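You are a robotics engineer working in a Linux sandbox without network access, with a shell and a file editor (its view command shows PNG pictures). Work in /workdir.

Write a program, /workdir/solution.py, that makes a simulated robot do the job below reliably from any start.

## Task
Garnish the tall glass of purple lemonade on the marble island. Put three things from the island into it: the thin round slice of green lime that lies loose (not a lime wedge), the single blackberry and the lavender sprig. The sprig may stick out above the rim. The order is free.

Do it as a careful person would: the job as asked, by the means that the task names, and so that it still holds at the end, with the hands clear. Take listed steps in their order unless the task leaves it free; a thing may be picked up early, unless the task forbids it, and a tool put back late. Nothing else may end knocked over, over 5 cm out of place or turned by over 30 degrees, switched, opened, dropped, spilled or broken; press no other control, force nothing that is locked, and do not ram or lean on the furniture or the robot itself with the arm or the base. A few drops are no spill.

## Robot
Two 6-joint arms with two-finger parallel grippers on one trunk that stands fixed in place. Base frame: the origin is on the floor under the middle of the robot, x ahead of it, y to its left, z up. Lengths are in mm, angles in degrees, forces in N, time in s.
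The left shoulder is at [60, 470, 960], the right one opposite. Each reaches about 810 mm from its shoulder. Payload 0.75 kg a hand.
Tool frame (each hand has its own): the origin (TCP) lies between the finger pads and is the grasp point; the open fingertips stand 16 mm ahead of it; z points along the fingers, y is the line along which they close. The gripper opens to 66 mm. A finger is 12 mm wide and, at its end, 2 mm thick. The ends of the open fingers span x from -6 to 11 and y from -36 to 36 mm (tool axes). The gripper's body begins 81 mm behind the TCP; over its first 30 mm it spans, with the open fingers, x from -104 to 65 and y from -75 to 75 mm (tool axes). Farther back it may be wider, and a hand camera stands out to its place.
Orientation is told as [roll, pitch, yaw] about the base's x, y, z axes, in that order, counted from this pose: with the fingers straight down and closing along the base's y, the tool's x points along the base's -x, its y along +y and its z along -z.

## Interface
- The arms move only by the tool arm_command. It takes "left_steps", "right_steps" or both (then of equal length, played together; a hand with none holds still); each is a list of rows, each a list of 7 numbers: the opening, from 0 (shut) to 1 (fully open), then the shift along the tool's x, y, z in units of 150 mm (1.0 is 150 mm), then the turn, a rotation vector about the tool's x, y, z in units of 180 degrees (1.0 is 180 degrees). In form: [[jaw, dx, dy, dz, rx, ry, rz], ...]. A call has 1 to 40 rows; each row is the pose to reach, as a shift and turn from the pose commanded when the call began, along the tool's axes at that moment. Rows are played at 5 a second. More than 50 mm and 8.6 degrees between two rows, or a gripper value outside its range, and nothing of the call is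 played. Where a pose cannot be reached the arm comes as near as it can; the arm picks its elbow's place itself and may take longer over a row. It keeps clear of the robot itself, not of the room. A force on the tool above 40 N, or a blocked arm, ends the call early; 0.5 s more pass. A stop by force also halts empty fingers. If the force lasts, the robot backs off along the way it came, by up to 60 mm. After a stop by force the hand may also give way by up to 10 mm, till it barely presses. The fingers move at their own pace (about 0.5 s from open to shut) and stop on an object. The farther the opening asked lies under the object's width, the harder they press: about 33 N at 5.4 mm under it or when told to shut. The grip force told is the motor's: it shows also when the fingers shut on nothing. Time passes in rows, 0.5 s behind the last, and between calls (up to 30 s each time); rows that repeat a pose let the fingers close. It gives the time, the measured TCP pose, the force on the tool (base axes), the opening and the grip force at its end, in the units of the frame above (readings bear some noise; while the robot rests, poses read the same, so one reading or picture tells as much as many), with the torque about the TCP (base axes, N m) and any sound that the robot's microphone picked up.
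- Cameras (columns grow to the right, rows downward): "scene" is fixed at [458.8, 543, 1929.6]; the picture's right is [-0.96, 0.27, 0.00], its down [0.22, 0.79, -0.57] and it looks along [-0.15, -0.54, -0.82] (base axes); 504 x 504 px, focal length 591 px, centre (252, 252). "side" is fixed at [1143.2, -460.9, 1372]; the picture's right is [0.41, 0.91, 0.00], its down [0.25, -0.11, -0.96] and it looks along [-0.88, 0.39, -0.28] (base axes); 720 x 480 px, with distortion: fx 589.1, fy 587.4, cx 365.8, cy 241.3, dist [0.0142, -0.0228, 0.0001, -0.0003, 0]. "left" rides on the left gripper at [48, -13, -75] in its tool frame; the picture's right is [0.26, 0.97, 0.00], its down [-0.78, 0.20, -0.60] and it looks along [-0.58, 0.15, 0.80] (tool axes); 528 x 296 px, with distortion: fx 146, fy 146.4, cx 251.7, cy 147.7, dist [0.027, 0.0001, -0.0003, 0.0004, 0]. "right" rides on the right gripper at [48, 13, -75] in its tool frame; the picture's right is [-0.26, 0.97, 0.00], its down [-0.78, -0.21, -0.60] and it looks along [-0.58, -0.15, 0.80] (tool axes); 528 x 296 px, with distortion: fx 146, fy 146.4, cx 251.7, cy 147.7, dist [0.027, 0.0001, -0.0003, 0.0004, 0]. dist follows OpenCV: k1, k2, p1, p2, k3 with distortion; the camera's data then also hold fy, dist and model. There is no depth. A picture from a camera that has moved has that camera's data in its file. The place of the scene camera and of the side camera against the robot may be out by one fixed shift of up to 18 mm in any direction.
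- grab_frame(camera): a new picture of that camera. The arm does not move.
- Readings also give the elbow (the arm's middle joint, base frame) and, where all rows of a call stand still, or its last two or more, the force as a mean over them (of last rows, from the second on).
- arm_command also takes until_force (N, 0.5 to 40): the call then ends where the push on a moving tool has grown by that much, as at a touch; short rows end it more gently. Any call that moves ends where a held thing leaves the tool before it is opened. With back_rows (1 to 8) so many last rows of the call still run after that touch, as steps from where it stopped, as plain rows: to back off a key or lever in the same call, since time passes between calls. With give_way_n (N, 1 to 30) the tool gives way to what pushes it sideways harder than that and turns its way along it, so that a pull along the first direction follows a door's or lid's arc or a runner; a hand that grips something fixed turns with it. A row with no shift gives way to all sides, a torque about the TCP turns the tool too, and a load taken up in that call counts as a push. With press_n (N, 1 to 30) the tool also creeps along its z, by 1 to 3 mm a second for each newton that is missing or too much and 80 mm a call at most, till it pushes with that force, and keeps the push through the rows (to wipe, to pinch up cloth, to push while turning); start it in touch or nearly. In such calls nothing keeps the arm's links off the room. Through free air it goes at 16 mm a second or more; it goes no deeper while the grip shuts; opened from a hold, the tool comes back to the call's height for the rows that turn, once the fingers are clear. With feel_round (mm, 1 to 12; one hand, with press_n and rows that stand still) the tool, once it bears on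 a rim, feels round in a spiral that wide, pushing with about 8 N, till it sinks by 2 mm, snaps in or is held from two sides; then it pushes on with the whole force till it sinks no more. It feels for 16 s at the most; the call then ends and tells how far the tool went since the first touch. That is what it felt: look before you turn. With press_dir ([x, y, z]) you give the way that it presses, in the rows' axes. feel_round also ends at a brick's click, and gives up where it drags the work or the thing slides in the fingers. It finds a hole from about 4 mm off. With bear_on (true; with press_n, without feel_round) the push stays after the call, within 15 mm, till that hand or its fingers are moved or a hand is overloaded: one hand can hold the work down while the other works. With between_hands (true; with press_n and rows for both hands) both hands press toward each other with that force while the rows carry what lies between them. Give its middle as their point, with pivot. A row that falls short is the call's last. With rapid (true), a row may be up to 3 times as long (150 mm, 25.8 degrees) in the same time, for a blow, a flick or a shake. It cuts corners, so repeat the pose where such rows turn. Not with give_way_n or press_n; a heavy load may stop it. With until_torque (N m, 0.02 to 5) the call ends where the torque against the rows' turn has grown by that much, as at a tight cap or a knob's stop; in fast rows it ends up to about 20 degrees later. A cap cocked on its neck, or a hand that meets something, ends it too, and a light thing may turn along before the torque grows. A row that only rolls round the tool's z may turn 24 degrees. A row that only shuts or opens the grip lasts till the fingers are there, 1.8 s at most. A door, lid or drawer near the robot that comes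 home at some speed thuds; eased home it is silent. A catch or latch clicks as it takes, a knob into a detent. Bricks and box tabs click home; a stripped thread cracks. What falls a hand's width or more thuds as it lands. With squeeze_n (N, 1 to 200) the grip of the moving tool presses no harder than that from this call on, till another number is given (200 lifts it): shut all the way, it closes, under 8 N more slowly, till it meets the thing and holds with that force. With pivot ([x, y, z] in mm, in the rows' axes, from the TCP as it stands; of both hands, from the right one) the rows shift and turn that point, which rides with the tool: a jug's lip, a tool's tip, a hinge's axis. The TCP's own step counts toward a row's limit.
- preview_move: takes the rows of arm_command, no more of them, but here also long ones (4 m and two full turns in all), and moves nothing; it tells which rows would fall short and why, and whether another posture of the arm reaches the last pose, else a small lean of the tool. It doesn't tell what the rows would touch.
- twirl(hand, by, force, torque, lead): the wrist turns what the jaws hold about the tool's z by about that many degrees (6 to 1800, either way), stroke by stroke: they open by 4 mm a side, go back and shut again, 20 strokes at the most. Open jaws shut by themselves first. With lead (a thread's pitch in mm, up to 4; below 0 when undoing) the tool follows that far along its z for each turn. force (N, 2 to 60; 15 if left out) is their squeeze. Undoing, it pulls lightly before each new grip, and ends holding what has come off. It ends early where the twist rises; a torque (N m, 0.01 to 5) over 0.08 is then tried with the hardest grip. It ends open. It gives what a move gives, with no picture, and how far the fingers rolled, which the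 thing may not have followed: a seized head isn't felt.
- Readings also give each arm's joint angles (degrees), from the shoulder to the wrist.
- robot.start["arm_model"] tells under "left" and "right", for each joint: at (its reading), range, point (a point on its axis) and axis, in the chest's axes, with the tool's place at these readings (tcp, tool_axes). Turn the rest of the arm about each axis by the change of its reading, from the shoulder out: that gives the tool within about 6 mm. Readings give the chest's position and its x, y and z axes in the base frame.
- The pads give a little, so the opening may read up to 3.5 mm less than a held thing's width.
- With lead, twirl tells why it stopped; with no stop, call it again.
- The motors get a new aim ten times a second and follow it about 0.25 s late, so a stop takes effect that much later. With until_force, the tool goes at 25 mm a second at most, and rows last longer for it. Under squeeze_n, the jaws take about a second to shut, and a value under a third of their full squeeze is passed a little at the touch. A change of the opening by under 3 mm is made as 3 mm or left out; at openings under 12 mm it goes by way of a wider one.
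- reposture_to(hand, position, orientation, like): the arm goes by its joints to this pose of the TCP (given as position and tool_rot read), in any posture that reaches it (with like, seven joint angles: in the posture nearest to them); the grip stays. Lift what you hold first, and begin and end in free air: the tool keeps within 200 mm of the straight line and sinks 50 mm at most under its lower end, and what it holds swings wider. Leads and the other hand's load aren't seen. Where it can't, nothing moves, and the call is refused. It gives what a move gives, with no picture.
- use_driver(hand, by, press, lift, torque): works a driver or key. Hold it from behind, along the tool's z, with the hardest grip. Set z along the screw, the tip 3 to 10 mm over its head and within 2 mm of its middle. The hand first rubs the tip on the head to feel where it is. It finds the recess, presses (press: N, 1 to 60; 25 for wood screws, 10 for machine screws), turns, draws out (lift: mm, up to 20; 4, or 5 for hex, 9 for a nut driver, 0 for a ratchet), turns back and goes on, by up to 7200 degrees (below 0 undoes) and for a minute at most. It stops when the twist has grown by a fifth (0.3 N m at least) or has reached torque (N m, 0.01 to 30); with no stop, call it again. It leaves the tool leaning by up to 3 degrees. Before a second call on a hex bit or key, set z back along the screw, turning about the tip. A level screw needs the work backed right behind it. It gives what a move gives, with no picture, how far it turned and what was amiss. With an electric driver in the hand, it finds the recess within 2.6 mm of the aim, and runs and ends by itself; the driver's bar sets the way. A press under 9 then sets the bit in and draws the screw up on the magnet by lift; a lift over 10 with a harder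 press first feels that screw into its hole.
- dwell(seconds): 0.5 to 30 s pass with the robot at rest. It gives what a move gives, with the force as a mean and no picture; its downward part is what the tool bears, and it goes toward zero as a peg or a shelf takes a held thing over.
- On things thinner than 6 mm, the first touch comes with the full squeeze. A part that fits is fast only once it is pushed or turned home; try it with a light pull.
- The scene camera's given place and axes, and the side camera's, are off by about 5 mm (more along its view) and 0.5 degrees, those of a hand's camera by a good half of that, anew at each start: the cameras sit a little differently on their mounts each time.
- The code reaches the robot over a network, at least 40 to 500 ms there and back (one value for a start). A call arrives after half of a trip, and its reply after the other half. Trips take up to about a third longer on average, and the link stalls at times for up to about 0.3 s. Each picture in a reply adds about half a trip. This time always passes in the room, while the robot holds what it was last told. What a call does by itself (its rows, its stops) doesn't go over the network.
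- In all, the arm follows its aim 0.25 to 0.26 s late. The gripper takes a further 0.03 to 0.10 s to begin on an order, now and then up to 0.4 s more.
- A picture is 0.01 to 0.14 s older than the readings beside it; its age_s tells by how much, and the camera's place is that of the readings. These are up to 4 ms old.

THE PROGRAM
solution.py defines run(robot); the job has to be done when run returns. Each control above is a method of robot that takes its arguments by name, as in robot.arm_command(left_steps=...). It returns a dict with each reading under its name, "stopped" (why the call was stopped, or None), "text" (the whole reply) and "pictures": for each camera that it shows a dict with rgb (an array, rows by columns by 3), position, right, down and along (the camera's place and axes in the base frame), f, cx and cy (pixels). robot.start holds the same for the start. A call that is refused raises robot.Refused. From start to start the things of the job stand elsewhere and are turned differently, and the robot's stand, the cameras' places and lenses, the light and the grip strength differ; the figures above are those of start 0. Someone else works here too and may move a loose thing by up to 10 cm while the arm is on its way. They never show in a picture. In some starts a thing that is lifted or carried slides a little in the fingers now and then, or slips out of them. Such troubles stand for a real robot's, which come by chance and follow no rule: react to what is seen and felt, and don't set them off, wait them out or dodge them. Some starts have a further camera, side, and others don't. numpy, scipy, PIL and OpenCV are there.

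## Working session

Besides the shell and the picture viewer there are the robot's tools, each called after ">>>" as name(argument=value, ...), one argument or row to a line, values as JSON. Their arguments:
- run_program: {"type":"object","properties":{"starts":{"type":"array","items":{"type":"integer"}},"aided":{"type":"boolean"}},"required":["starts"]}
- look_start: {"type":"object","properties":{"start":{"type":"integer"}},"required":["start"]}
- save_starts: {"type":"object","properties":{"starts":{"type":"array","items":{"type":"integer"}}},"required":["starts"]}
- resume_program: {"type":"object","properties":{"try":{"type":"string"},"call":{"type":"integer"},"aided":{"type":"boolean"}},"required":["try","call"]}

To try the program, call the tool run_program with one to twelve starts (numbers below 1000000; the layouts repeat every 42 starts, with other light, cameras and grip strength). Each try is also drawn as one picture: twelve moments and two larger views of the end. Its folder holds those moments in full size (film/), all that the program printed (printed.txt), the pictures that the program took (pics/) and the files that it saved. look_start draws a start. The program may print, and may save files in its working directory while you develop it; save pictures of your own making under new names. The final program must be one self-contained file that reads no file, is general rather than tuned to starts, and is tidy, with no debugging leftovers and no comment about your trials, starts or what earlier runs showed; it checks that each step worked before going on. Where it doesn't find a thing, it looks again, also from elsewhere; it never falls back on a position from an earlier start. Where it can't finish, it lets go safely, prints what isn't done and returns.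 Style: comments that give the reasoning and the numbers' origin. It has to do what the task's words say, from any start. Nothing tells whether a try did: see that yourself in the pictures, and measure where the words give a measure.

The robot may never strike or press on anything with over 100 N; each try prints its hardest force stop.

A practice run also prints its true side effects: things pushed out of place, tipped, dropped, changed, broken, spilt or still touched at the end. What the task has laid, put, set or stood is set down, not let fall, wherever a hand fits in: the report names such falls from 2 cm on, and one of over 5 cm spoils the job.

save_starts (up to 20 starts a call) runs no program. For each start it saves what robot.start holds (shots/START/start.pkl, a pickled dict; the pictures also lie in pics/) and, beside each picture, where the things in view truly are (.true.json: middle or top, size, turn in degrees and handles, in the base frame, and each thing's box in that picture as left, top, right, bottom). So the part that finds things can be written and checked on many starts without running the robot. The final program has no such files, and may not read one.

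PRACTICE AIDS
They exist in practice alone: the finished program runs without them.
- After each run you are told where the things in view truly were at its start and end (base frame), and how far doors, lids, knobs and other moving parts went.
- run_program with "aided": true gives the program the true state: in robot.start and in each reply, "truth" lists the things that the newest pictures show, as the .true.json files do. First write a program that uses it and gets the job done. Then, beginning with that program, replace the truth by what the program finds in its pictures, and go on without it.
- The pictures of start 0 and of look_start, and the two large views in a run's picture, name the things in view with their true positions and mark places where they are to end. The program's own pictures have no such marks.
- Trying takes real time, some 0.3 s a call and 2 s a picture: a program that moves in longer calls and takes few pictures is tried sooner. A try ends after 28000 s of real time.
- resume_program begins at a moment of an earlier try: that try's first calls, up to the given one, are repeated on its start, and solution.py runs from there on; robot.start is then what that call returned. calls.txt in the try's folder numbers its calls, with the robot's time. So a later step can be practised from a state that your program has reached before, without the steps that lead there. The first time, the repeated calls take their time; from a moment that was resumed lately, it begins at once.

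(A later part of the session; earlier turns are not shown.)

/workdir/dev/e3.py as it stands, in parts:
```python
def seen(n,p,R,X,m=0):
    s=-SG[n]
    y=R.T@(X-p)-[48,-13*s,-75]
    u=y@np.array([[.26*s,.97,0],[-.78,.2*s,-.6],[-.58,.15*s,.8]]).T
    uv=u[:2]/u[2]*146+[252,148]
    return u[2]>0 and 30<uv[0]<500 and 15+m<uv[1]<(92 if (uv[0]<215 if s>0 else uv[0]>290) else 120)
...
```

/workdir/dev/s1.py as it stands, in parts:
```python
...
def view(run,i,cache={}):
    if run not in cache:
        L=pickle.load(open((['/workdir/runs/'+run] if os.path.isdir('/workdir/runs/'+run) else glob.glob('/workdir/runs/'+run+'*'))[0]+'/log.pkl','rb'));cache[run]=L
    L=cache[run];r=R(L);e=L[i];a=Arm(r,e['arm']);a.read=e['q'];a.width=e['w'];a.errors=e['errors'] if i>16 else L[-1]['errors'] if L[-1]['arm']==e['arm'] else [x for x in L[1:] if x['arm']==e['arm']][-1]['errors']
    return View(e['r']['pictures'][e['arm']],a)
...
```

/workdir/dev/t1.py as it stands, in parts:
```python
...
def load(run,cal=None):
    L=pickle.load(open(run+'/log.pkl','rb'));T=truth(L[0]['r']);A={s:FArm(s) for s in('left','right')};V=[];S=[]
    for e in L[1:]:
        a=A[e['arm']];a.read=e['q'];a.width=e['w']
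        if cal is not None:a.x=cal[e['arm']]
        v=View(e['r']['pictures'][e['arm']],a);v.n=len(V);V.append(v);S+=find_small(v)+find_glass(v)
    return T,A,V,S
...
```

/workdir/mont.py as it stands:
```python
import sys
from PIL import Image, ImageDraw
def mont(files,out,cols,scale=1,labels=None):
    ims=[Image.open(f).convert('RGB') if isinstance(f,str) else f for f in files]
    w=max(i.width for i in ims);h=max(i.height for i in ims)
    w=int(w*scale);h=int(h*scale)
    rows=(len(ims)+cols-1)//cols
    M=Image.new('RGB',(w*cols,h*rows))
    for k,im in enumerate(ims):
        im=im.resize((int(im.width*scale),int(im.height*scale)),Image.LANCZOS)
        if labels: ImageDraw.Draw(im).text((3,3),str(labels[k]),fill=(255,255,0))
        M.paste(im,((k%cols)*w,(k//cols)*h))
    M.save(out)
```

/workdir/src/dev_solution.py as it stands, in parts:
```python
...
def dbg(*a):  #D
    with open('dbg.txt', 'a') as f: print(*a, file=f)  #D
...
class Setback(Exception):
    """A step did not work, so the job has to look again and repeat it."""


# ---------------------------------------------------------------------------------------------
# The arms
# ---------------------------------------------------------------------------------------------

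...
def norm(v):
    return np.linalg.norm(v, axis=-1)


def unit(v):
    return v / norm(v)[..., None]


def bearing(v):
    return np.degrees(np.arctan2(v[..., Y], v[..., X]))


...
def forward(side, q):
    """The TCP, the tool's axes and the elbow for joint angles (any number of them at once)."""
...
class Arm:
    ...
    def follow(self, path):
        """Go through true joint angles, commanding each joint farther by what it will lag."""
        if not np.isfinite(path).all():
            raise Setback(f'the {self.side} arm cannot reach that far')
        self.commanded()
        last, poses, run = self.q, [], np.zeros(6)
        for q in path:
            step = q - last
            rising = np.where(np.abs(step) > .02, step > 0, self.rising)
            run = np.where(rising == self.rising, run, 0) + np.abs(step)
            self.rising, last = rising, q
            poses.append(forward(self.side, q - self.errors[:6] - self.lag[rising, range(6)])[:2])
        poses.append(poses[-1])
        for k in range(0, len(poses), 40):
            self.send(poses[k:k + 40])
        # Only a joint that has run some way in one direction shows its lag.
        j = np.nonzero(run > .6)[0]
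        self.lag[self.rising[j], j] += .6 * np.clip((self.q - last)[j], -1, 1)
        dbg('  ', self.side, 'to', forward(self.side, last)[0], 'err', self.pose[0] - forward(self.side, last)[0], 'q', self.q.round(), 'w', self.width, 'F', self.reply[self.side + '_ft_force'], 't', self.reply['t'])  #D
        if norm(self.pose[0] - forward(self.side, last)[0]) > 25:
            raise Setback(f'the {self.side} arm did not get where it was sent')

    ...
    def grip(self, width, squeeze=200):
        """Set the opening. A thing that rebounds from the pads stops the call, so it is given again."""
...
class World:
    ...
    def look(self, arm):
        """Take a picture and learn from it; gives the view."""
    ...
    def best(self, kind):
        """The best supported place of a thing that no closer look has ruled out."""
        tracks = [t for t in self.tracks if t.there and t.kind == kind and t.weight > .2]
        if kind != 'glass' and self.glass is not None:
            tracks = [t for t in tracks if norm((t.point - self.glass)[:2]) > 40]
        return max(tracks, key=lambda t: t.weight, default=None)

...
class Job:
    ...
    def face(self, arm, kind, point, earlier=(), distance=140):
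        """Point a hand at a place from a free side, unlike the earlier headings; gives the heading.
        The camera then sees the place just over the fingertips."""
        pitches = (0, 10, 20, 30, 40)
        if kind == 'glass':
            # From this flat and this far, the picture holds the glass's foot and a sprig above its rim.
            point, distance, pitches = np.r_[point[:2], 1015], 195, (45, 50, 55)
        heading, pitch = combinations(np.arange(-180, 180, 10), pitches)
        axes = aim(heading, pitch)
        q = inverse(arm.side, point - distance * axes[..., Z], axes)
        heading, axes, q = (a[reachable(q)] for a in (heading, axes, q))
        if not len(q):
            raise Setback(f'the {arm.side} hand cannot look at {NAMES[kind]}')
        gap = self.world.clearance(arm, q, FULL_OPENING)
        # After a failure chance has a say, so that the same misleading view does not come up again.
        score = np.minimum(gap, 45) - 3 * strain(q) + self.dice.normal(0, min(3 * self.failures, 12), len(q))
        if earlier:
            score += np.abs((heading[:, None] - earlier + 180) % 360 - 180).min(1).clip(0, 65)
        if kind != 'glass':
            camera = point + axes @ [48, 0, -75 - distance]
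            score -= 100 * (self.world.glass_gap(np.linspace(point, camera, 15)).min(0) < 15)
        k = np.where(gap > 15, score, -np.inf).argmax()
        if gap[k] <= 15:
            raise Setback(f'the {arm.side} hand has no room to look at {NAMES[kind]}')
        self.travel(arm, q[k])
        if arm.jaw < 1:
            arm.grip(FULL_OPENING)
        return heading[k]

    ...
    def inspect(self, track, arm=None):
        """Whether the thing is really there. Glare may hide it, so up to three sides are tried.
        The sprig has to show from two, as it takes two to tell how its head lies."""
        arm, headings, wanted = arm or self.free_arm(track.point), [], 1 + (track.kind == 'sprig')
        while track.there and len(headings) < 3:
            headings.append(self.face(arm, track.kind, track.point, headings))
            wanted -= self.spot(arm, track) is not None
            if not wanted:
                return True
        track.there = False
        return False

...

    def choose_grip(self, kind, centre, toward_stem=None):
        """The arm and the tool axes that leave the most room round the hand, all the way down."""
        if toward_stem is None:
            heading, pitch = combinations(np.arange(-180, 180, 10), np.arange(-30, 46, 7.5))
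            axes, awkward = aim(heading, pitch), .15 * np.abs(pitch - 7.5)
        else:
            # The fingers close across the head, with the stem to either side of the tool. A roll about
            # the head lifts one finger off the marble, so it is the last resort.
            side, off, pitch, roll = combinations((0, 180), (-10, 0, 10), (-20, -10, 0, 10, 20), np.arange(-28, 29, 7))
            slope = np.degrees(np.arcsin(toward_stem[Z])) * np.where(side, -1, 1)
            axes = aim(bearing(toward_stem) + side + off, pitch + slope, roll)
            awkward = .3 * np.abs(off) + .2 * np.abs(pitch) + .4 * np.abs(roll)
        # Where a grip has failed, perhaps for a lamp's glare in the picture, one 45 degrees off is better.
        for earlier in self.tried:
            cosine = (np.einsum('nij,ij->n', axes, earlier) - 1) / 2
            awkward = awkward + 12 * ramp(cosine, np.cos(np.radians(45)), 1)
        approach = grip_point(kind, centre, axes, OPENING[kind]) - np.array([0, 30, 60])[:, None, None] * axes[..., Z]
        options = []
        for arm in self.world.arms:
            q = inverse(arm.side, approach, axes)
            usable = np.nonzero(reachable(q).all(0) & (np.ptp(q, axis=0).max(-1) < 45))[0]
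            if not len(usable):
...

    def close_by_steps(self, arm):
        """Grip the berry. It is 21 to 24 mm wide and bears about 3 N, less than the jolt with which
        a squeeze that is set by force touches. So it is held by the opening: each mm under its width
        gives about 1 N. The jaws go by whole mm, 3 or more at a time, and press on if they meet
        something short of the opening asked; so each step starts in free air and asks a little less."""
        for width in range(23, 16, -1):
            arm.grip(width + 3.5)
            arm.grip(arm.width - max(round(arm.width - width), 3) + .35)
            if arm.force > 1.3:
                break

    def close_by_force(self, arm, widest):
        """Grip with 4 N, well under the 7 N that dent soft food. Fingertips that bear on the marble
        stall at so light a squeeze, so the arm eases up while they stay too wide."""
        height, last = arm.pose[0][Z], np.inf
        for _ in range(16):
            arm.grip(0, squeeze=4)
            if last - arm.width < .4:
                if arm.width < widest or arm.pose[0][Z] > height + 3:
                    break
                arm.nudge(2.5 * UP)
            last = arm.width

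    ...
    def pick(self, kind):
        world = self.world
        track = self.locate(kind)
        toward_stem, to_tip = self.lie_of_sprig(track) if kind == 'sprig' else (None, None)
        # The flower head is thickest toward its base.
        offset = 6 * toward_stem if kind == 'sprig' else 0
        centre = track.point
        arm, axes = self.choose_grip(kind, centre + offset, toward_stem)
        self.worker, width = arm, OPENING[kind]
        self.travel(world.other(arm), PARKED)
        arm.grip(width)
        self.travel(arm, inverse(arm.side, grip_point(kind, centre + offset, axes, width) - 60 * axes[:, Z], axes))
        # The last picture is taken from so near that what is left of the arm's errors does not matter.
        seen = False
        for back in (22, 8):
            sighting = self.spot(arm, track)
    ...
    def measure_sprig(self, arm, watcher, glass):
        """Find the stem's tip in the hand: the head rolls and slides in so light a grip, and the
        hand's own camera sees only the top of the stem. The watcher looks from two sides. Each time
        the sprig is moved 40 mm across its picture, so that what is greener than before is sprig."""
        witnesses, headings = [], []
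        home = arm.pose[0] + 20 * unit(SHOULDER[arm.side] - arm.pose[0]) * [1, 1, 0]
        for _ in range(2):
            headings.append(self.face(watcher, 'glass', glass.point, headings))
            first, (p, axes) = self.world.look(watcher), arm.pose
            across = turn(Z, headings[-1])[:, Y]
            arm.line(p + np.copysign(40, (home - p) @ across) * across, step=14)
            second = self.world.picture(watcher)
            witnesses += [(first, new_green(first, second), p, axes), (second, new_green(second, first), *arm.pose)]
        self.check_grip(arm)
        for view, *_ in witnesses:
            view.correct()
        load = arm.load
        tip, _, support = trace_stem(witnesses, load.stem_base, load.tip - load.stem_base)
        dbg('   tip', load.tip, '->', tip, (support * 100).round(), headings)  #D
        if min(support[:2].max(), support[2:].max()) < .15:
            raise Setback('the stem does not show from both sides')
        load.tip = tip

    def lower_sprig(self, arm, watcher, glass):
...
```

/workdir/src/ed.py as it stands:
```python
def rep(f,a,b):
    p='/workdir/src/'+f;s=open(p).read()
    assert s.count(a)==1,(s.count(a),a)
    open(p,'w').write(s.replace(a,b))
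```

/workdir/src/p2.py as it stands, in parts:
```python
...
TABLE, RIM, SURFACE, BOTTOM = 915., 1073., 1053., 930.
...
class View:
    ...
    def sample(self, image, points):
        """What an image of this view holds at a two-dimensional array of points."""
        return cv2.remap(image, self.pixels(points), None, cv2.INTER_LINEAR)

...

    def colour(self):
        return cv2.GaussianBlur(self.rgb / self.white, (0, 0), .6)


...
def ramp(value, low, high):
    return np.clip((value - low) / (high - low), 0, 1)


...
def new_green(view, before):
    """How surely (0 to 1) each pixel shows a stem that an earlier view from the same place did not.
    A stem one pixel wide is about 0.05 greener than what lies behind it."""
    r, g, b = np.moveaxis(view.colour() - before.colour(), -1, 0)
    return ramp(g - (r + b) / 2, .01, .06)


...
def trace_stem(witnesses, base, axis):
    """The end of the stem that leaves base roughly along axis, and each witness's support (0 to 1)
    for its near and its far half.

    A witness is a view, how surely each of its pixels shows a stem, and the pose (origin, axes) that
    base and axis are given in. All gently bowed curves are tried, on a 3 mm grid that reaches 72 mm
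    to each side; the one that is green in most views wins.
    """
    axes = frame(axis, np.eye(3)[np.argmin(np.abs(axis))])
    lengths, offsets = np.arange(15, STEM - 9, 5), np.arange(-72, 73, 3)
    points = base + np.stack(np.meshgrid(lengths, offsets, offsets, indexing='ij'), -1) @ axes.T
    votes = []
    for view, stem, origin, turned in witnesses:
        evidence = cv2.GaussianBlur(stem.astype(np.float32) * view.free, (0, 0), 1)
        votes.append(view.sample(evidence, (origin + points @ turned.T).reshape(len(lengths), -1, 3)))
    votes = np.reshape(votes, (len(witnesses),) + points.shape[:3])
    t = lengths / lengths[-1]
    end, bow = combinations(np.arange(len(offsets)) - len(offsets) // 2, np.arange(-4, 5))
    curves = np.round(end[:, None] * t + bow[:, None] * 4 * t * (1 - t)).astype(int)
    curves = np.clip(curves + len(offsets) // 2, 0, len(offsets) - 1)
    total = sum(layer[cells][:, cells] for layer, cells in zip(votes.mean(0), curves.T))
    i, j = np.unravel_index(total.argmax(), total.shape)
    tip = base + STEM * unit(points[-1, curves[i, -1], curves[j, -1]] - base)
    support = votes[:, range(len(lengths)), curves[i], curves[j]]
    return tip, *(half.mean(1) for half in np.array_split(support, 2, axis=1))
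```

```bash
cd /workdir/dev; cat > h4.py <<'E'
from s1 import *
import re
rows=[]
for run in sorted(glob.glob('/workdir/runs/028*')+glob.glob('/workdir/runs/023*')+glob.glob('/workdir/runs/016*')):
    d=open(run+'/dbg.txt').read()
    for m in re.finditer(r'pic (\d+) \w+ (\[.*\])\n  > lime seen.*true \[([^\]]*)\]',d):
        v=view(os.path.basename(run),int(m.group(1)));c=np.array(m.group(3).split(),float)
        q=max([x[1] for x in eval(m.group(2)) if x[0]=='lime']+[0]);s=unit(c-v.place)
        rows.append((q,round(float(bearing(s))),round(float(np.degrees(np.arccos(-s[2])))),run[-11:],c[:2].astype(int).tolist()))
for r in sorted(rows,key=lambda r:r[2]): print(r,end=' ')
E
python3 h4.py; echo; cd ../runs; for r in 028_start*; do echo $r $(grep -E "   tip" $r/dbg.txt | sed -E 's/np.float64//g' | tr -s ' ' | tr '\n' ';'); done
```

```text
(0.79, -58, 6, '023_start22', [411, 32]) (0.91, -138, 8, '/023_start0', [439, 64]) (0.8, -119, 8, '/023_start0', [440, 64]) (0.82, -136, 9, '/023_start0', [439, 63]) (0.83, -117, 9, '/023_start0', [438, 63]) (0.77, -41, 9, '023_start22', [411, 32]) (0.87, -124, 9, '/028_start8', [426, 118]) (0.89, -132, 10, '/016_start0', [439, 64]) (0.85, 92, 10, '023_start10', [528, 158]) (0.79, -92, 10, '023_start22', [411, 31]) (0.8, -127, 11, '023_start26', [460, 110]) (0.79, -94, 12, '/023_start0', [440, 64]) (0.88, -112, 13, '/016_start0', [439, 64]) (0.89, -115, 13, '/023_start0', [439, 64]) (0.8, -112, 13, '/023_start0', [439, 63]) (0.79, -94, 13, '/023_start0', [438, 63]) (0.81, 27, 13, '023_start22', [411, 31]) (0.85, -113, 13, '/028_start8', [426, 118]) (0.78, -80, 14, '023_start22', [411, 31]) (0.79, -97, 14, '023_start26', [460, 110]) (0.79, 22, 16, '023_start22', [411, 31]) (0.85, 93, 17, '023_start10', [528, 158]) (0.72, -163, 18,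 '023_start10', [526, 170]) (0.71, -165, 22, '023_start10', [526, 170]) (0.7, 4, 24, '/016_start5', [318, 149]) (0.59, -22, 25, '028_start13', [478, 244]) (0.75, -10, 25, '/028_start6', [396, 332]) (0.35, -4, 29, '023_start36', [325, 186]) (0.46, 2, 30, '/016_start5', [318, 149]) (0.32, -22, 31, '028_start11', [518, 174]) (0.81, 28, 31, '028_start11', [518, 174]) (0.52, -9, 31, '/028_start6', [396, 332]) (0.29, -22, 31, '/028_start9', [468, 222]) (0.84, 28, 31, '/028_start9', [468, 222]) (0.33, -19, 32, '016_start31', [452, 270]) (0.56, 1, 32, '016_start31', [452, 270]) (0.89, -108, 32, '023_start36', [325, 186]) (0.84, 19, 32, '/028_start1', [467, 266]) (0.3, -20, 32, '028_start13', [478, 244]) (0, -23, 32, '/028_start4', [450, 267]) (0.83, 26, 32, '/028_start4', [450, 267]) (0, -21, 33, '023_start10', [528, 158]) (0.35, -1, 33, '023_start10', [528, 172]) (0.7, 17, 33, '023_start10', [528, 172]) (0.28, -1, 33, '023_start36', [325, 186]) (0.4, -29, 33, '/028_start1', [467, 266]) (0.35, -20, 33, '/028_start2', [462, 280]) (0.84, 27, 33, '/028_start2', [462, 280]) (0, -21, 34, '023_start25', [520, 174]) (0.76, 17, 34, '023_start25', [520, 174]) (0.38, -2, 35, '023_start25', [520, 174]) (0, -21, 35, '028_start11', [518, 174]) (0.83, 28, 35, '/028_start4', [450, 267]) (0, 16, 36, '/028_start1', [467, 266]) (0.81, 28, 36, '028_start11', [518, 174]) (0, -20, 36, '/028_start9', [468, 222]) (0.84, 30, 36, '/028_start9', [468, 222]) (0, -18, 37, '016_start31', [452, 270]) (0.89, -107, 37, '023_start36', [325, 186]) (0.85, 28, 37, '/028_start2', [462, 280]) (0, -21, 37, '/028_start4', [450, 267]) (0.42, -4, 38, '016_start31', [452, 270]) (0, -20, 39, '023_start10', [528, 158]) (0.37, 0, 39, '023_start10', [528, 172]) (0.69, 18, 39, '023_start10', [528, 172]) (0.71, -60, 39, '023_start10',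 [527, 171]) (0.71, -80, 39, '023_start10', [526, 169]) (0, -29, 39, '/028_start1', [467, 266]) (0, -20, 39, '/028_start2', [462, 280]) (0.8, 17, 40, '/016_start7', [365, 109]) (0.64, -40, 40, '023_start10', [529, 172]) (0, -19, 40, '023_start25', [520, 174]) (0.44, -1, 40, '023_start25', [520, 174]) (0.72, 17, 41, '023_start25', [520, 174]) (0.7, -78, 43, '023_start10', [526, 169]) (0.7, -59, 44, '023_start10', [527, 171]) (0.79, 18, 45, '/016_start7', [365, 109]) (0.61, -38, 45, '023_start10', [529, 172]) (0.83, -14, 52, '/016_start3', [411, 124]) (0.78, -23, 53, '016_start22', [411, 31]) (0.81, -22, 53, '023_start22', [411, 31]) (0.7, -14, 57, '/016_start3', [411, 124]) (0.83, -20, 57, '023_start22', [411, 31]) (0.78, -23, 58, '016_start22', [411, 31]) (0.8, -75, 58, '023_start26', [459, 110]) (0, -74, 62, '/023_start0', [439, 63]) (0, -74, 64, '023_start26', [459, 110]) (0, -73, 66, '/023_start0', [439, 63]) 
028_start1 tip [-154.1 53.5 -9.9] -> [-147.5 51. -40.7] [75. 65. 2. 0.] [(-50.0), (10.0)]; tip [-154.1 53.5 -9.9] -> [-156.9 40.9 -19.3] [68. 29. 91. 83.] [(-40.0), (-100.0)];
028_start11 tip [160.3 -58.2 -0.9] -> [165.8 -36.4 -13.3] [53. 25. 93. 98.] [(-50.0), (-100.0)];
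028_start13 tip [152.8 -47.3 -54.8] -> [158. -31.4 -50.2] [45. 48. 92. 92.] [(-50.0), (-100.0)];
028_start2 tip [162.9 -50.8 -14.9] -> [167.6 -35.5 -14.7] [55. 34. 4. 1.] [(-50.0), (10.0)]; tip [162.9 -50.8 -14.9] -> [167.6 -35.5 -14.7] [49. 58. 12. 13.] [(-50.0), (10.0)]; tip [162.9 -50.8 -14.9] -> [168.3 -32.4 -14.6] [80. 76. 67. 0.] [(-110.0), (-40.0)];
028_start4 tip [-149.6 20.6 76. ] -> [-165.3 24.2 9.6] [ 1. 0. 33. 61.] [(-50.0), (-110.0)]; tip [-149.6 20.6 76. ] -> [-165.3 24.4 12.2] [ 5. 0. 39. 56.] [(-50.0), (-110.0)]; tip [-149.6 20.6 76. ] -> [-165.3 24.2 9.6] [ 4. 0. 39. 56.] [(-40.0), (-110.0)]; tip [165.5 -45.5 -13.6] -> [166.2 -39. -19.9] [59. 64. 6. 31.] [(-70.0), (0.0)];
028_start6 tip [-150.2 45.9 -42. ] -> [-150.4 36.3 -45.6] [72. 59. 89. 94.] [(-50.0), (-110.0)];
028_start8 tip [-155.3 43.2 -22.4] -> [-156.4 36.8 -25.5] [99. 42. 96. 91.] [(-50.0), (-110.0)];
028_start9 tip [-156.7 48.5 -14.9] -> [-160. 32.8 -21.1] [79. 81. 93. 92.] [(-50.0), (-100.0)];
```

```bash
cd /workdir/runs; for r in 028_start1 028_start11; do sed -n '/lime release/,/cannot look\|no room to look/p' $r/dbg.txt | grep -E "pic|shows|SETB" | cut -c1-250; done
```

```text
   pic 34 right [('glass', 0.73, [442.0, 34.0])]
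   shows lime 147
   pic 35 left [('sprig', 0.44, [414.0, -105.0]), ('glass', 0.63, [444.0, 34.0])]
   shows lime 124
SETBACK the left hand has no room to look at the lime slice
   pic 34 right [('glass', 0.68, [493.0, -22.0])]
   shows lime 158
   pic 35 left [('sprig', 0.63, [545.0, -180.0]), ('glass', 0.67, [491.0, -24.0])]
   shows lime 264
SETBACK the left hand cannot look at the lime slice
```

```bash
cd /workdir/runs; grep -hE "\('lime', 0.[4-9]" 028_start1/dbg.txt 028_start11/dbg.txt | cut -c1-200 | grep -vE "\('lime', [0-9.]+, \[(46|51)[0-9]\.0, (26|17)"; for r in 028_start1 028_start2 028_start4; do echo $r; grep -B14 -m1 "stem does not" $r/dbg.txt | grep -E "pic|tip" | cut -c1-150; done
```

```text
   pic 1 left [('berry', 0.75, [510.0, 69.0]), ('lime', 0.98, [499.0, 229.0]), ('glass', 0.39, [482.0, -73.0])]
   pic 4 left [('berry', 0.88, [476.0, 104.0]), ('lime', 0.76, [471.0, 240.0])]
   pic 5 left [('berry', 0.93, [451.0, 100.0]), ('berry', 0.6, [571.0, -155.0]), ('lime', 0.75, [447.0, 234.0]), ('sprig', 0.83, [392.0, -145.0]), ('glass', 1.0, [430.0, -1.0])]
   pic 6 left [('berry', 0.93, [458.0, 99.0]), ('lime', 0.72, [455.0, 232.0]), ('glass', 0.61, [434.0, -0.0])]
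   pic 7 left [('berry', 0.91, [453.0, 115.0]), ('lime', 0.82, [455.0, 254.0]), ('glass', 0.78, [421.0, 9.0])]
   pic 8 left [('berry', 0.92, [453.0, 98.0]), ('lime', 0.82, [452.0, 242.0]), ('glass', 1.0, [427.0, -16.0])]
   pic 13 right [('berry', 0.91, [504.0, 110.0]), ('lime', 0.78, [502.0, 244.0]), ('sprig', 0.88, [439.0, -124.0]), ('glass', 0.75, [480.0, 15.0]), ('glass', 0.61, [476.0, 15.0])]
   pic 14 right [('berry', 0.83, [494.0, 99.0]), ('lime', 0.74, [493.0, 225.0]), ('sprig', 0.96, [431.0, -128.0])]
   pic 21 right [('lime', 0.78, [463.0, 273.0]), ('glass', 0.78, [443.0, 35.0])]
   pic 22 right [('lime', 0.78, [462.0, 274.0]), ('glass', 0.85, [442.0, 35.0])]
   pic 23 right [('lime', 0.78, [463.0, 272.0]), ('glass', 0.57, [442.0, 33.0])]
   pic 25 left [('lime', 0.84, [462.0, 274.0])]
   pic 26 left [('berry', 0.36, [443.0, 280.0]), ('lime', 0.4, [454.0, 272.0])]
   pic 28 left [('lime', 0.85, [462.0, 273.0])]
   pic 29 left [('lime', 0.84, [464.0, 274.0])]
   pic 1 left [('berry', 0.84, [424.0, 241.0]), ('lime', 0.65, [513.0, 197.0]), ('glass', 0.78, [483.0, 35.0])]
   pic 4 left [('berry', 0.82, [436.0, 223.0]), ('lime', 0.83, [533.0, 179.0]), ('sprig', 0.56, [566.0, -185.0]), ('glass', 0.68, [509.0, -21.0])]
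   pic 5 left [('berry', 0.7, [446.0, 216.0]), ('lime', 0.92, [552.0, 167.0]), ('glass', 0.99, [526.0, -47.0])]
   pic 6 left [('berry', 0.75, [441.0, 219.0]), ('lime', 0.88, [544.0, 173.0])]
   pic 7 left [('berry', 0.95, [438.0, 224.0]), ('lime', 0.84, [531.0, 176.0]), ('glass', 1.0, [503.0, -16.0])]
   pic 10 right [('berry', 0.88, [427.0, 197.0]), ('lime', 0.62, [511.0, 147.0]), ('glass', 0.36, [486.0, -36.0])]
   pic 12 right [('lime', 0.68, [517.0, 151.0]), ('sprig', 0.87, [529.0, -191.0])]
   pic 13 right [('berry', 0.84, [440.0, 216.0]), ('lime', 0.73, [524.0, 163.0]), ('sprig', 0.96, [529.0, -184.0]), ('glass', 0.9, [492.0, -28.0]), ('glass', 0.65, [473.0, -35.0])]
   pic 14 right [('berry', 0.83, [452.0, 207.0]), ('lime', 0.78, [538.0, 156.0]), ('sprig', 0.97, [542.0, -194.0])]
028_start1
   pic 56 left [('sprig', 0.36, [454.0, -211.0]), ('glass', 0.78, [445.0, 34.0])]
   pic 57 left [('glass', 0.85, [444.0, 35.0])]
   pic 59 left [('glass', 0.73, [443.0, 38.0])]
   tip [-154.1   53.5   -9.9] -> [-147.5   51.   -40.7] [75. 65.  2.  0.] [np.float64(-50.0), np.float64(10.0)]
028_start2
   pic 40 left [('glass', 1.0, [441.0, 26.0])]
   pic 41 left [('glass', 1.0, [441.0, 26.0])]
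   pic 43 left [('glass', 0.45, [441.0, 28.0])]
   tip [162.9 -50.8 -14.9] -> [167.6 -35.5 -14.7] [55. 34.  4.  1.] [np.float64(-50.0), np.float64(10.0)]
028_start4
   pic 40 left [('lime', 0.26, [542.0, 29.0]), ('glass', 0.88, [444.0, 31.0])]
   pic 41 left [('glass', 0.9, [444.0, 31.0])]
   pic 43 left [('glass', 0.81, [441.0, 33.0])]
   tip [-149.6   20.6   76. ] -> [-165.3   24.2    9.6] [ 1.  0. 33. 61.] [np.float64(-50.0), np.float64(-110.0)]
```

```bash
cd /workdir/dev; cat > h5.py <<'E'
from s1 import *
ims=[];lab=[]
for run,i in (('028_start1',59),('028_start2',43),('028_start4',41),('028_start4',43)):
    a,b=view(run,i),view(run,i+1)
    ims+=[Image.fromarray(a.rgb),Image.fromarray(b.rgb),Image.fromarray(np.dstack([new_green(a,b)*255*a.free,new_green(b,a)*255*a.free,(1-a.free)*90]).astype(np.uint8))];lab+=[f'{run} {i}','','']
mont(ims,'/workdir/m1.png',3,1,lab)
E
python3 h5.py; cd ../runs;  grep -hoE "\('lime', [0-9.]+, \[[-0-9., ]+\]" 028_start1/dbg.txt 028_start11/dbg.txt | awk -F'[][, ]+' '$3>560'
```

```text
('lime', 0.31, [697.0, 99.0]
('lime', 0.28, [697.0, 98.0]
('lime', 0.27, [698.0, 98.0]
('lime', 0.36, [748.0, 45.0]
('lime', 0.35, [747.0, 43.0]
('lime', 0.36, [747.0, 43.0]
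('lime', 0.36, [746.0, 44.0]
('lime', 0.37, [747.0, 43.0]
('lime', 0.39, [706.0, -179.0]
```

View /workdir/m1.png

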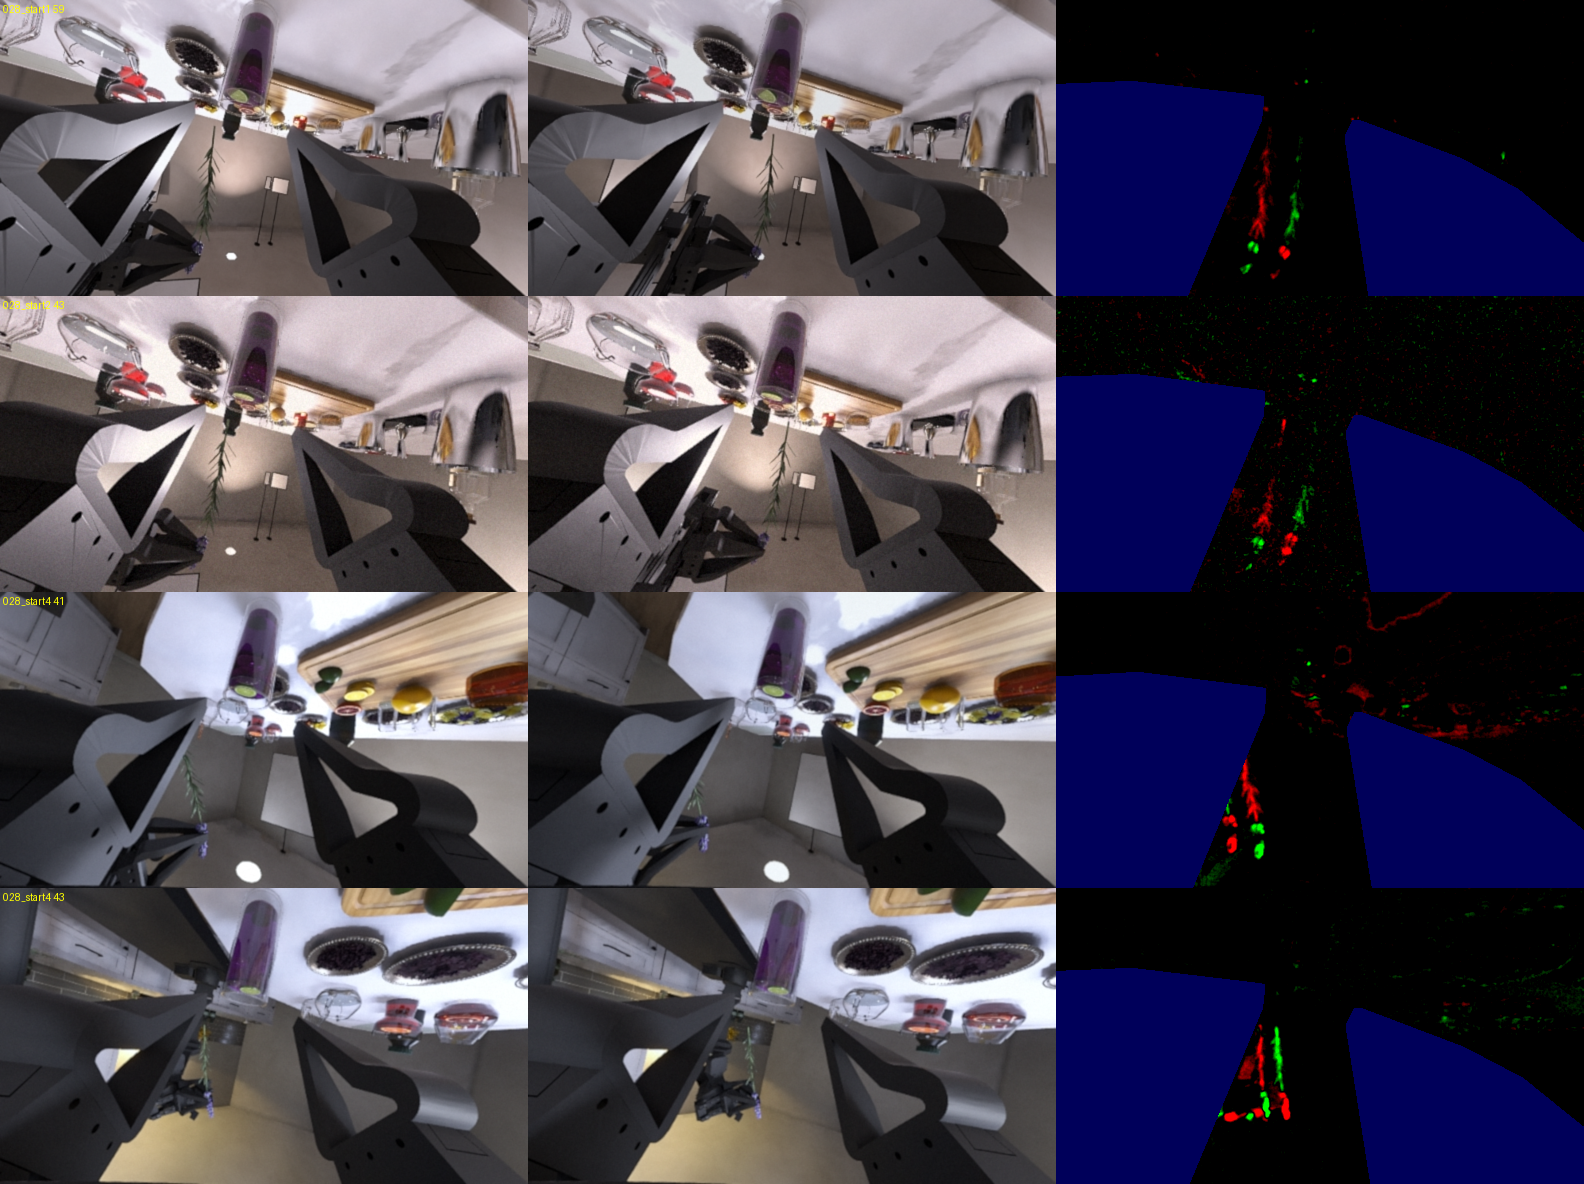

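```bash
cd /workdir/runs; for r in 028_start*; do echo $r; sed -n '/===== sprig/,$p' $r/dbg.txt | grep -E "  lie|grip (left|right)|sprig (down|shut|lifted|in 1)|insertion" | awk '!s[$0]++' | sed -E 's/glass err.*//; s/\[\(\[.*//' | cut -c1-170 | head -8; done
```

```text
028_start1
   lie [408.9 -97.5 927.1] [-14.6 -96.1 -23.4] [ 437.8 -268.2  907. ] 
   grip right score 23.1 room 59.7 z [  3.5  23.2 -97.2] x [14.6 96.1 23.4]
  > sprig down tcp [ 408.2 -108.9  932.2] true [ 426. -176.  927.] 105.0 160 in hand [-63.2  27.4  -9.6] to glass [ -20. -204.] 
  > sprig shut tcp [ 408.4 -108.8  932.6] true [ 425. -177.  926.] 102.0 153 in hand [-64.8  26.3  -8.6] to glass [ -21. -205.] 
  > sprig lifted tcp [ 406.3 -122.6  987.3] true [ 423. -191.  981.] 102.0 153 in hand [-65.   26.5  -8.9] to glass [ -23. -219.] 
   insertion lean 0.0 off 40.0 depth 112.0 room 20.8 [ 36.7  31.4  43.8  88.4  55.5 124.2] [ 36.7  31.9  74.3 108.3  60.2  87.9]
  > sprig lifted tcp [ 411.9   40.9 1283.2] true [ 417.   34. 1222.] 109.0 96 in hand [-54.4  25.6 -14. ] to glass [-29.   6.] 
   insertion lean 0.0 off 35.0 depth 112.0 room 20.8 [ 37.9  26.9  51.4  89.3  49.4 120.5] [ 37.9  29.   79.2 112.7  55.3  83.1]
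028_start11
   lie [ 546.5 -178.7  925.6] [-15.  -94.9 -27.8] [ 568.6 -350.9  912. ] 
   grip right score 16.1 room 29.6 z [ 39.5  20.1 -89.7] x [-15.  -94.9 -27.8]
  > sprig down tcp [ 541.4 -182.2  936.8] true [ 564. -253.  927.] 104.0 160 in hand [ 66.4 -34.7   3.5] to glass [  68. -231.] 
  > sprig shut tcp [ 541.8 -182.2  937. ] true [ 557. -255.  925.] 100.0 151 in hand [ 70.  -27.8   2.2] to glass [  61. -233.] 
  > sprig lifted tcp [ 517.4 -194.7  984.1] true [ 533. -267.  974.] 100.0 149 in hand [ 69.  -28.5   1.6] to glass [  37. -245.] 
   insertion lean 0.0 off 35.0 depth 112.0 room 24.5 [ 30.1  24.8  52.2  86.1  50.8 -54.5] [ 30.1  26.2  81.2 109.5  55.1 -92.6]
   insertion lean 0.0 off 40.0 depth 112.0 room 25.9 [ 29.1  27.5  51.1  94.4  55.8 -68.6] [  29.1   29.8   78.6  112.    62.9 -102.5]
  > sprig in 112.0 tcp [ 497.5  -36.9 1131.3] true [ 509.  -24. 1060.] -177.0 98 in hand [ 67.8 -27.9   1.5] to glass [13. -2.] 
028_start13
   lie [ 521.1 -404.3  926.6] [-62.8  73.2 -26.3] [ 376.2 -308.   917.8] 
   grip right score 21.6 room 56.4 z [ 27.7 -32.3 -90.5] x [-58.9  68.7 -42.6]
  > sprig down tcp [ 519.1 -402.1  935.1] true [ 458. -371.  927.] -26.0 159 in hand [ 60.8 -26.  -19.9] to glass [ -38. -349.] 
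  > sprig shut tcp [ 519.4 -401.9  935.1] true [ 459. -368.  926.] -28.0 158 in hand [ 62.7 -23.9 -19.8] to glass [ -37. -346.] 
  > sprig lifted tcp [ 502.9 -380.7  986.7] true [ 443. -348.  978.] -28.0 158 in hand [ 61.6 -24.1 -19.1] to glass [ -53. -326.] 
   insertion lean 0.0 off 50.0 depth 112.0 room 12.1 [ 28.7  37.6  43.8 113.6  65.9 -71.3] [ 28.7  41.6  67.8 121.6  79.2 -97.4]
   insertion lean 0.0 off 50.0 depth 112.0 room 14.6 [ 28.6  36.6  44.4 111.7  65.9 -77.3] [  28.6   40.5   68.9  120.1   78.5 -104. ]
  > sprig in 112.0 tcp [ 500.3  -37.5 1127.9] true [ 512.  -28. 1060.] 173.0 98 in hand [ 60.9 -27.3 -19.4] to glass [16. -6.] 
028_start2
   lie [ 470.4 -161.6  924.7] [-59.  -76.7 -25.3] [ 406.2 -323.2  911.7] 
   grip right score 21.9 room 67.5 z [ 25.   12.5 -96. ] x [-59.  -76.7 -25.3]
  > sprig down tcp [ 469.  -161.   935.2] true [ 452. -232.  927.] 76.0 160 in hand [ 66.6 -30.6  -5.6] to glass [   6. -260.] 
  > sprig shut tcp [ 468.5 -160.9  934.2] true [ 447. -231.  927.] 72.0 157 in hand [ 68.2 -26.6  -7.6] to glass [   1. -259.] 
  > sprig lifted tcp [ 452.5 -167.6  986.7] true [ 431. -237.  977.] 73.0 157 in hand [ 68.6 -25.6  -4.5] to glass [ -15. -265.] 
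   insertion lean 0.0 off 45.0 depth 112.0 room 23.6 [ 34.8  35.   37.7  91.4  61.3 -55.3] [ 34.8  34.   70.8 107.4  66.7 -90.6]
  > sprig lifted tcp [ 412.    27.8 1280. ] true [ 411.   38. 1207.] 162.0 93 in hand [ 69.1 -25.7  -0.1] to glass [-35.  10.] 
   insertion lean 0.0 off 40.0 depth 112.0 room 23.6 [ 35.8  29.3  47.6  92.5  55.7 -60.4] [ 35.8  30.6  76.6 111.   62.1 -95.3]
028_start4
   lie [ 379.7 -355.1  924.8] [ 38.3  89.7 -22.3] [ 416.  -219.4  823.3] 
   grip right score 24.3 room 71.1 z [ -8.8 -20.5 -97.5] x [-38.3 -89.7  22.3]
  > sprig down tcp [ 384.3 -345.7  930.8] true [ 381. -283.  927.] -91.0 160 in hand [-55.7  27.9  -8.9] to glass [ -65. -311.] 
  > sprig shut tcp [ 383.7 -346.   930.9] true [ 381. -283.  926.] -92.0 155 in hand [-56.3  27.6  -8. ] to glass [ -65. -311.] 
  > sprig lifted tcp [ 389.  -332.7  987.2] true [ 386. -270.  982.] -92.0 156 in hand [-56.1  27.7  -7.7] to glass [ -60. -298.] 
   insertion lean 8.0 off -25.0 depth 112.0 room 44.0 [  62.4   20.4   42.6  -38.7   56.8 -131.4] [ 61.9  18.5  77.2 -63.8  35.1 -96.3]
  > sprig lifted tcp [ 431.3  -35.1 1279.9] true [ 416.  -57. 1222.] 48.0 120 in hand [-58.6  25.1  -1.8] to glass [-30. -85.] 
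   insertion lean 8.0 off -25.0 depth 112.0 room 44.0 [  62.5   20.5   42.5  -38.7   56.8 -131.4] [ 62.   18.5  77.1 -63.8  35.1 -96.3]
028_start6
   lie [ 461.8 -274.1  927.6] [-50.6  83.3 -22.4] [ 335.8 -153.9  913.8] 
   grip right score 18.0 room 51.3 z [ 20.2 -33.3 -92.1] x [ 47.8 -78.7  38.9]
  > sprig down tcp [ 456.1 -262.6  933.1] true [ 405. -234.  927.] -36.0 160 in hand [-49.2  29.  -14. ] to glass [ -41. -312.] 
  > sprig shut tcp [ 456.1 -262.6  933.1] true [ 405. -233.  926.] -38.0 156 in hand [-50.4  28.5 -13.5] to glass [ -41. -311.] 
  > sprig lifted tcp [ 443.5 -241.5  984.1] true [ 392. -212.  977.] -37.0 156 in hand [-50.8  28.7 -13.4] to glass [ -54. -290.] 
   insertion lean 0.0 off -35.0 depth 112.0 room 13.4 [  67.8   33.2   49.7 -110.9   47.9  -62.2] [  67.8   37.9   72.9 -128.4   62.1  -32.5]
   insertion lean 0.0 off -30.0 depth 112.0 room 9.5 [  66.3   30.2   56.1 -118.1   43.8  -56.5] [  66.3   36.4   76.9 -135.4   60.3  -28.9]
  > sprig in 112.0 tcp [ 427.2   70.2 1120.3] true [ 440.   61. 1063.] 117.0 94 in hand [-50.6  27.9 -14.3] to glass [ -6. -17.] 
028_start8
   lie [ 422.  -452.4  926.2] [ 15.6  95.  -27.1] [ 406.4 -279.2  911. ] 
   grip right score 23.8 room 65.9 z [ -4.4 -26.8 -96.2] x [-15.6 -95.   27.1]
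  > sprig down tcp [ 423.4 -440.8  931.7] true [ 407. -384.  927.] -77.0 160 in hand [-52.7  25.4 -10.2] to glass [ -39. -412.] 
  > sprig shut tcp [ 423.9 -440.1  932.1] true [ 412. -383.  927.] -80.0 158 in hand [-53.7  20.9 -10. ] to glass [ -34. -411.] 
  > sprig lifted tcp [ 428.  -423.7  986.7] true [ 416. -367.  981.] -79.0 158 in hand [-53.6  20.8  -9.3] to glass [ -30. -395.] 
   insertion lean 0.0 off 30.0 depth 112.0 room 19.9 [ 39.5  22.5  62.  101.9  43.2 102.2] [ 39.5  27.7  85.2 125.1  55.   67.5]
   insertion lean 0.0 off 30.0 depth 112.0 room 19.5 [ 39.6  22.4  63.  104.6  43.4  97.1] [ 39.6  28.   85.6 126.7  56.1  63.7]
  > sprig in 112.0 tcp [ 443.3   23.3 1123.9] true [ 458.   21. 1063.] 158.0 94 in hand [-53.5  29.1 -14.7] to glass [12. -7.] 
028_start9
   lie [ 356.4 -206.9  927.9] [ 95.5 -20.6 -21.2] [ 529.9 -194.   914. ] 
   grip right score 24.4 room 75.6 z [-20.7   4.5 -97.7] x [-95.5  20.6  21.2]
  > sprig down tcp [ 367.1 -209.6  933. ] true [ 425. -196.  927.] -168.0 160 in hand [-53.8  25.3  -5.9] to glass [ -21. -174.] 
  > sprig shut tcp [ 367.5 -209.7  933.6] true [ 426. -201.  927.] -172.0 158 in hand [-55.5  20.7  -5.7] to glass [ -20. -179.] 
  > sprig lifted tcp [ 380.7 -211.9  987.7] true [ 439. -203.  980.] -172.0 158 in hand [-55.5  20.7  -5.1] to glass [  -7. -181.] 
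   insertion lean 0.0 off 40.0 depth 112.0 room 21.9 [ 31.7  20.2  62.9  96.1  57.  111.6] [ 31.7  24.7  87.4 112.3  64.3  79.3]
   insertion lean 0.0 off 45.0 depth 112.0 room 22.7 [ 30.8  23.6  59.2  98.9  62.6 105.2] [ 30.8  28.   83.6 111.3  70.3  74.9]
  > sprig in 112.0 tcp [ 452.3  -32.4 1123.9] true [ 457.  -35. 1057.] 135.0 99 in hand [-62.3  19.3 -15.8] to glass [ 11. -13.] 
```

```bash
cd /workdir/src; cat > /tmp/e.py <<'E'
import sys;sys.path.insert(0,'/workdir/src')
from ed import rep
s=open('p4.py').read()
a=s.index('    def close_by_steps(self, arm):'); b=s.index('    def close_by_force(')
s=s[:a]+'''    def close_by_steps(self, arm):
        """Grip the berry, 21 to 24 mm wide as it happens to lie. It is too soft for the jolt with which
        a squeeze set by force touches, so it is held by the opening: 1 mm under its width gives 1 N.

        The jaws press on with 6 N for each mm that the opening asked lies under what they meet, and
        they go by 3 mm at least. So each round opens by 5 mm and asks twice for 2.2 mm less, which is
        made as 3 mm: that ends 1 mm narrower, without ever asking for less than before.
        """
        arm.grip(29)
        for _ in range(8):
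            for _ in range(2):
                arm.grip(arm.width - 2.2)
            if arm.force > 1:
                break
            arm.grip(arm.width + 5)

'''+s[b:]
open('p4.py','w').write(s)
rep('p1.py','''    """A step did not work, so the job has to look again and repeat it."""
''','''    """A step did not work, so the job has to look again and repeat it."""


class NoView(Setback):
    """There is no pose from which a hand could look at a place."""
''')
rep('p1.py',"""'w', self.width, 'F',""","""'w', self.width, self.force, 'F',""")
rep('p4.py',"raise Setback(f'the {arm.side} hand cannot look at","raise NoView(f'the {arm.side} hand cannot look at")
rep('p4.py',"raise Setback(f'the {arm.side} hand has no room to look at","raise NoView(f'the {arm.side} hand has no room to look at")
rep('p4.py','''            headings.append(self.face(arm, track.kind, track.point, headings))
            wanted -=''','''            try:
                headings.append(self.face(arm, track.kind, track.point, headings))
            except NoView:
                break
            wanted -=''')
rep('p3.py','''            tracks = [t for t in tracks if norm((t.point - self.glass)[:2]) > 40]
''','''            # The lime wedges lie on the board, 250 mm behind the glass.
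            tracks = [t for t in tracks if norm((t.point - self.glass)[:2]) > 40 and t.point[X] < self.island[X] + 200]
''')
rep('p2.py','''    def colour(self):
''','''    def glare(self, directions):
        """How much (0 to 1) of the 10 degrees round each direction is white with a lamp's reflection."""
        white = cv2.blur((self.rgb.min(-1) > 245).astype(np.float32), (25, 25))
        return self.sample(white, self.place + directions[None])[0]

    def colour(self):
''')
rep('p4.py','''    def choose_grip(self, kind, centre, toward_stem=None):''','''    def choose_grip(self, kind, centre, view, toward_stem=None):''')
rep('p4.py','''        # Where a grip has failed, perhaps for a lamp's glare in the picture, one 45 degrees off is better.
''','''        # On the way down the camera has to see the thing, some 130 mm ahead of it and 45 mm across.
        awkward = awkward + 15 * ramp(view.glare(axes @ [-45, 0, 130]), 0, .3)
        # Where a grip has failed, one that is turned by 45 degrees is better.
''')
rep('p4.py',"self.choose_grip(kind, centre + offset, toward_stem)","self.choose_grip(kind, centre + offset, track.sightings[-1].view, toward_stem)")
rep('p2.py','''    A stem one pixel wide is about 0.05 greener than what lies behind it."""
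    r, g, b = np.moveaxis(view.colour() - before.colour(), -1, 0)
    return ramp(g - (r + b) / 2, .01, .06)
''','''    A stem one pixel wide is about 0.05 greener than what lies behind it, or against the light
    about 0.2 darker."""
    r, g, b = np.moveaxis(view.colour() - before.colour(), -1, 0)
    return ramp(g - (r + b) / 2 + np.maximum(-g, 0) / 4, .01, .06)
''')
rep('p2.py','''        votes.append(view.sample(evidence, (origin + points @ turned.T).reshape(len(lengths), -1, 3)))
''','''        places = (origin + points @ turned.T).reshape(len(lengths), -1, 3)
        votes.append(view.sample(evidence, places) * (places[..., Z] > TABLE - 20))
''')
rep('p4.py','''        if min(support[:2].max(), support[2:].max()) < .15:
            raise Setback('the stem does not show from both sides')
        load.tip = tip
''','''        # What one side shows is enough to hold the sprig better for the next look.
        if support.max() > .15:
            load.tip = tip
        if min(support[:2].max(), support[2:].max()) < .15:
            raise Setback('the stem does not show from both sides')
''')
E
python3 /tmp/e.py; cp dev_solution.py /tmp/old_solution.py; python3 build.py; cd ../dev; cat > h6.py <<'E'
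from s1 import *
import re,importlib.util
old_ng=lambda view,before: (lambda d: ramp(d[...,1]-(d[...,0]+d[...,2])/2,.01,.06))(view.colour()-before.colour())
for run in sorted(glob.glob('/workdir/runs/028*')+glob.glob('/workdir/runs/023*')):
    d=open(run+'/dbg.txt').read();name=os.path.basename(run)
    for m in re.finditer(r'pic (\d+) \w+ [^\n]*\n[^\n]*\n   tip \[([^\]]*)\]',d):
        i=int(m.group(1));tip0=np.array(m.group(2).split(),float)
        vs=[view(name,k) for k in range(i-2,i+2)];L=view.__defaults__[0][name]
        side='right' if L[i]['arm']=='left' else 'left'
        poses=[forward(side,L[k]['other'])[:2] for k in range(i-2,i+2)]
        base=np.array([np.sign(tip0[0])*20,0,8.]);o=[]
        for f in (old_ng,new_green):
            w=[(vs[k],f(vs[k],vs[k^1]),*poses[k]) for k in range(4)]
            tip,_,s=trace_stem(w,base,tip0-base);o+=[tip.round(),(s*100).round()]
        print(name,*o)
E
python3 h6.py
```

```text
1381 lines
023_start0 [160.   1.  61.] [69. 84. 95. 93.] [160.  -2.  61.] [76. 88. 93. 89.]
023_start10 [-161.   35.  -27.] [40. 22. 96. 83.] [-162.   35.  -24.] [51. 61. 96. 87.]
023_start22 [161. -41. -23.] [72. 76. 11.  8.] [163. -38. -18.] [81. 94. 74. 79.]
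023_start22 [163. -38. -18.] [83. 35.  7. 19.] [163. -38. -18.] [86. 37. 77. 79.]
023_start25 [158. -33. -42.] [38. 25.  3.  3.] [155. -38. -45.] [67. 51. 88. 85.]
023_start25 [159. -30. -39.] [36. 23. 92. 87.] [158. -30. -42.] [76. 35. 95. 88.]
023_start26 [-161.   37.  -27.] [51. 58. 91. 94.] [-161.   37.  -27.] [74. 67. 91. 94.]
023_start36 [-163.   35.  -22.] [50. 43. 88. 90.] [-163.   35.  -22.] [67. 65. 89. 90.]
028_start1 [-155.   50.  -35.] [70. 57.  8.  0.] [-160.   45.  -23.] [73. 53. 79. 80.]
028_start1 [-161.   43.  -20.] [67. 25. 90. 82.] [-161.   43.  -20.] [76. 33. 91. 83.]
028_start11 [165. -36. -10.] [50. 28. 94. 99.] [164. -36. -16.] [74. 26. 94. 99.]
028_start13 [154. -30. -52.] [41. 46. 92. 95.] [155. -30. -49.] [61. 59. 95. 94.]
028_start2 [164. -34. -14.] [57. 38.  5.  1.] [165. -31. -11.] [76. 31. 90. 86.]
028_start2 [164. -34. -17.] [51. 64. 12. 17.] [165. -31. -14.] [78. 79. 77. 67.]
028_start2 [165. -31. -11.] [82. 73. 74.  0.] [166. -28. -11.] [90. 79. 86.  0.]
028_start4 [-168.   24.   11.] [ 0.  0. 30. 57.] [-168.   24.   11.] [ 0.  0. 30. 57.]
028_start4 [-168.   24.   11.] [ 2.  0. 34. 54.] [-168.   24.   11.] [ 4.  0. 34. 54.]
028_start4 [-169.   16.   14.] [ 0.  0. 38. 55.] [-169.   16.   17.] [ 0.  0. 38. 55.]
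028_start4 [164. -38. -13.] [62. 61.  7. 32.] [164. -35. -13.] [59. 70. 78. 70.]
028_start6 [-154.   38.  -47.] [72. 59. 88. 93.] [-154.   38.  -47.] [79. 77. 88. 93.]
028_start8 [-161.   38.  -26.] [99. 45. 96. 89.] [-160.   38.  -30.] [99. 88. 97. 91.]
028_start9 [-163.   34.  -22.] [75. 82. 91. 90.] [-163.   34.  -22.] [75. 96. 91. 93.]
```

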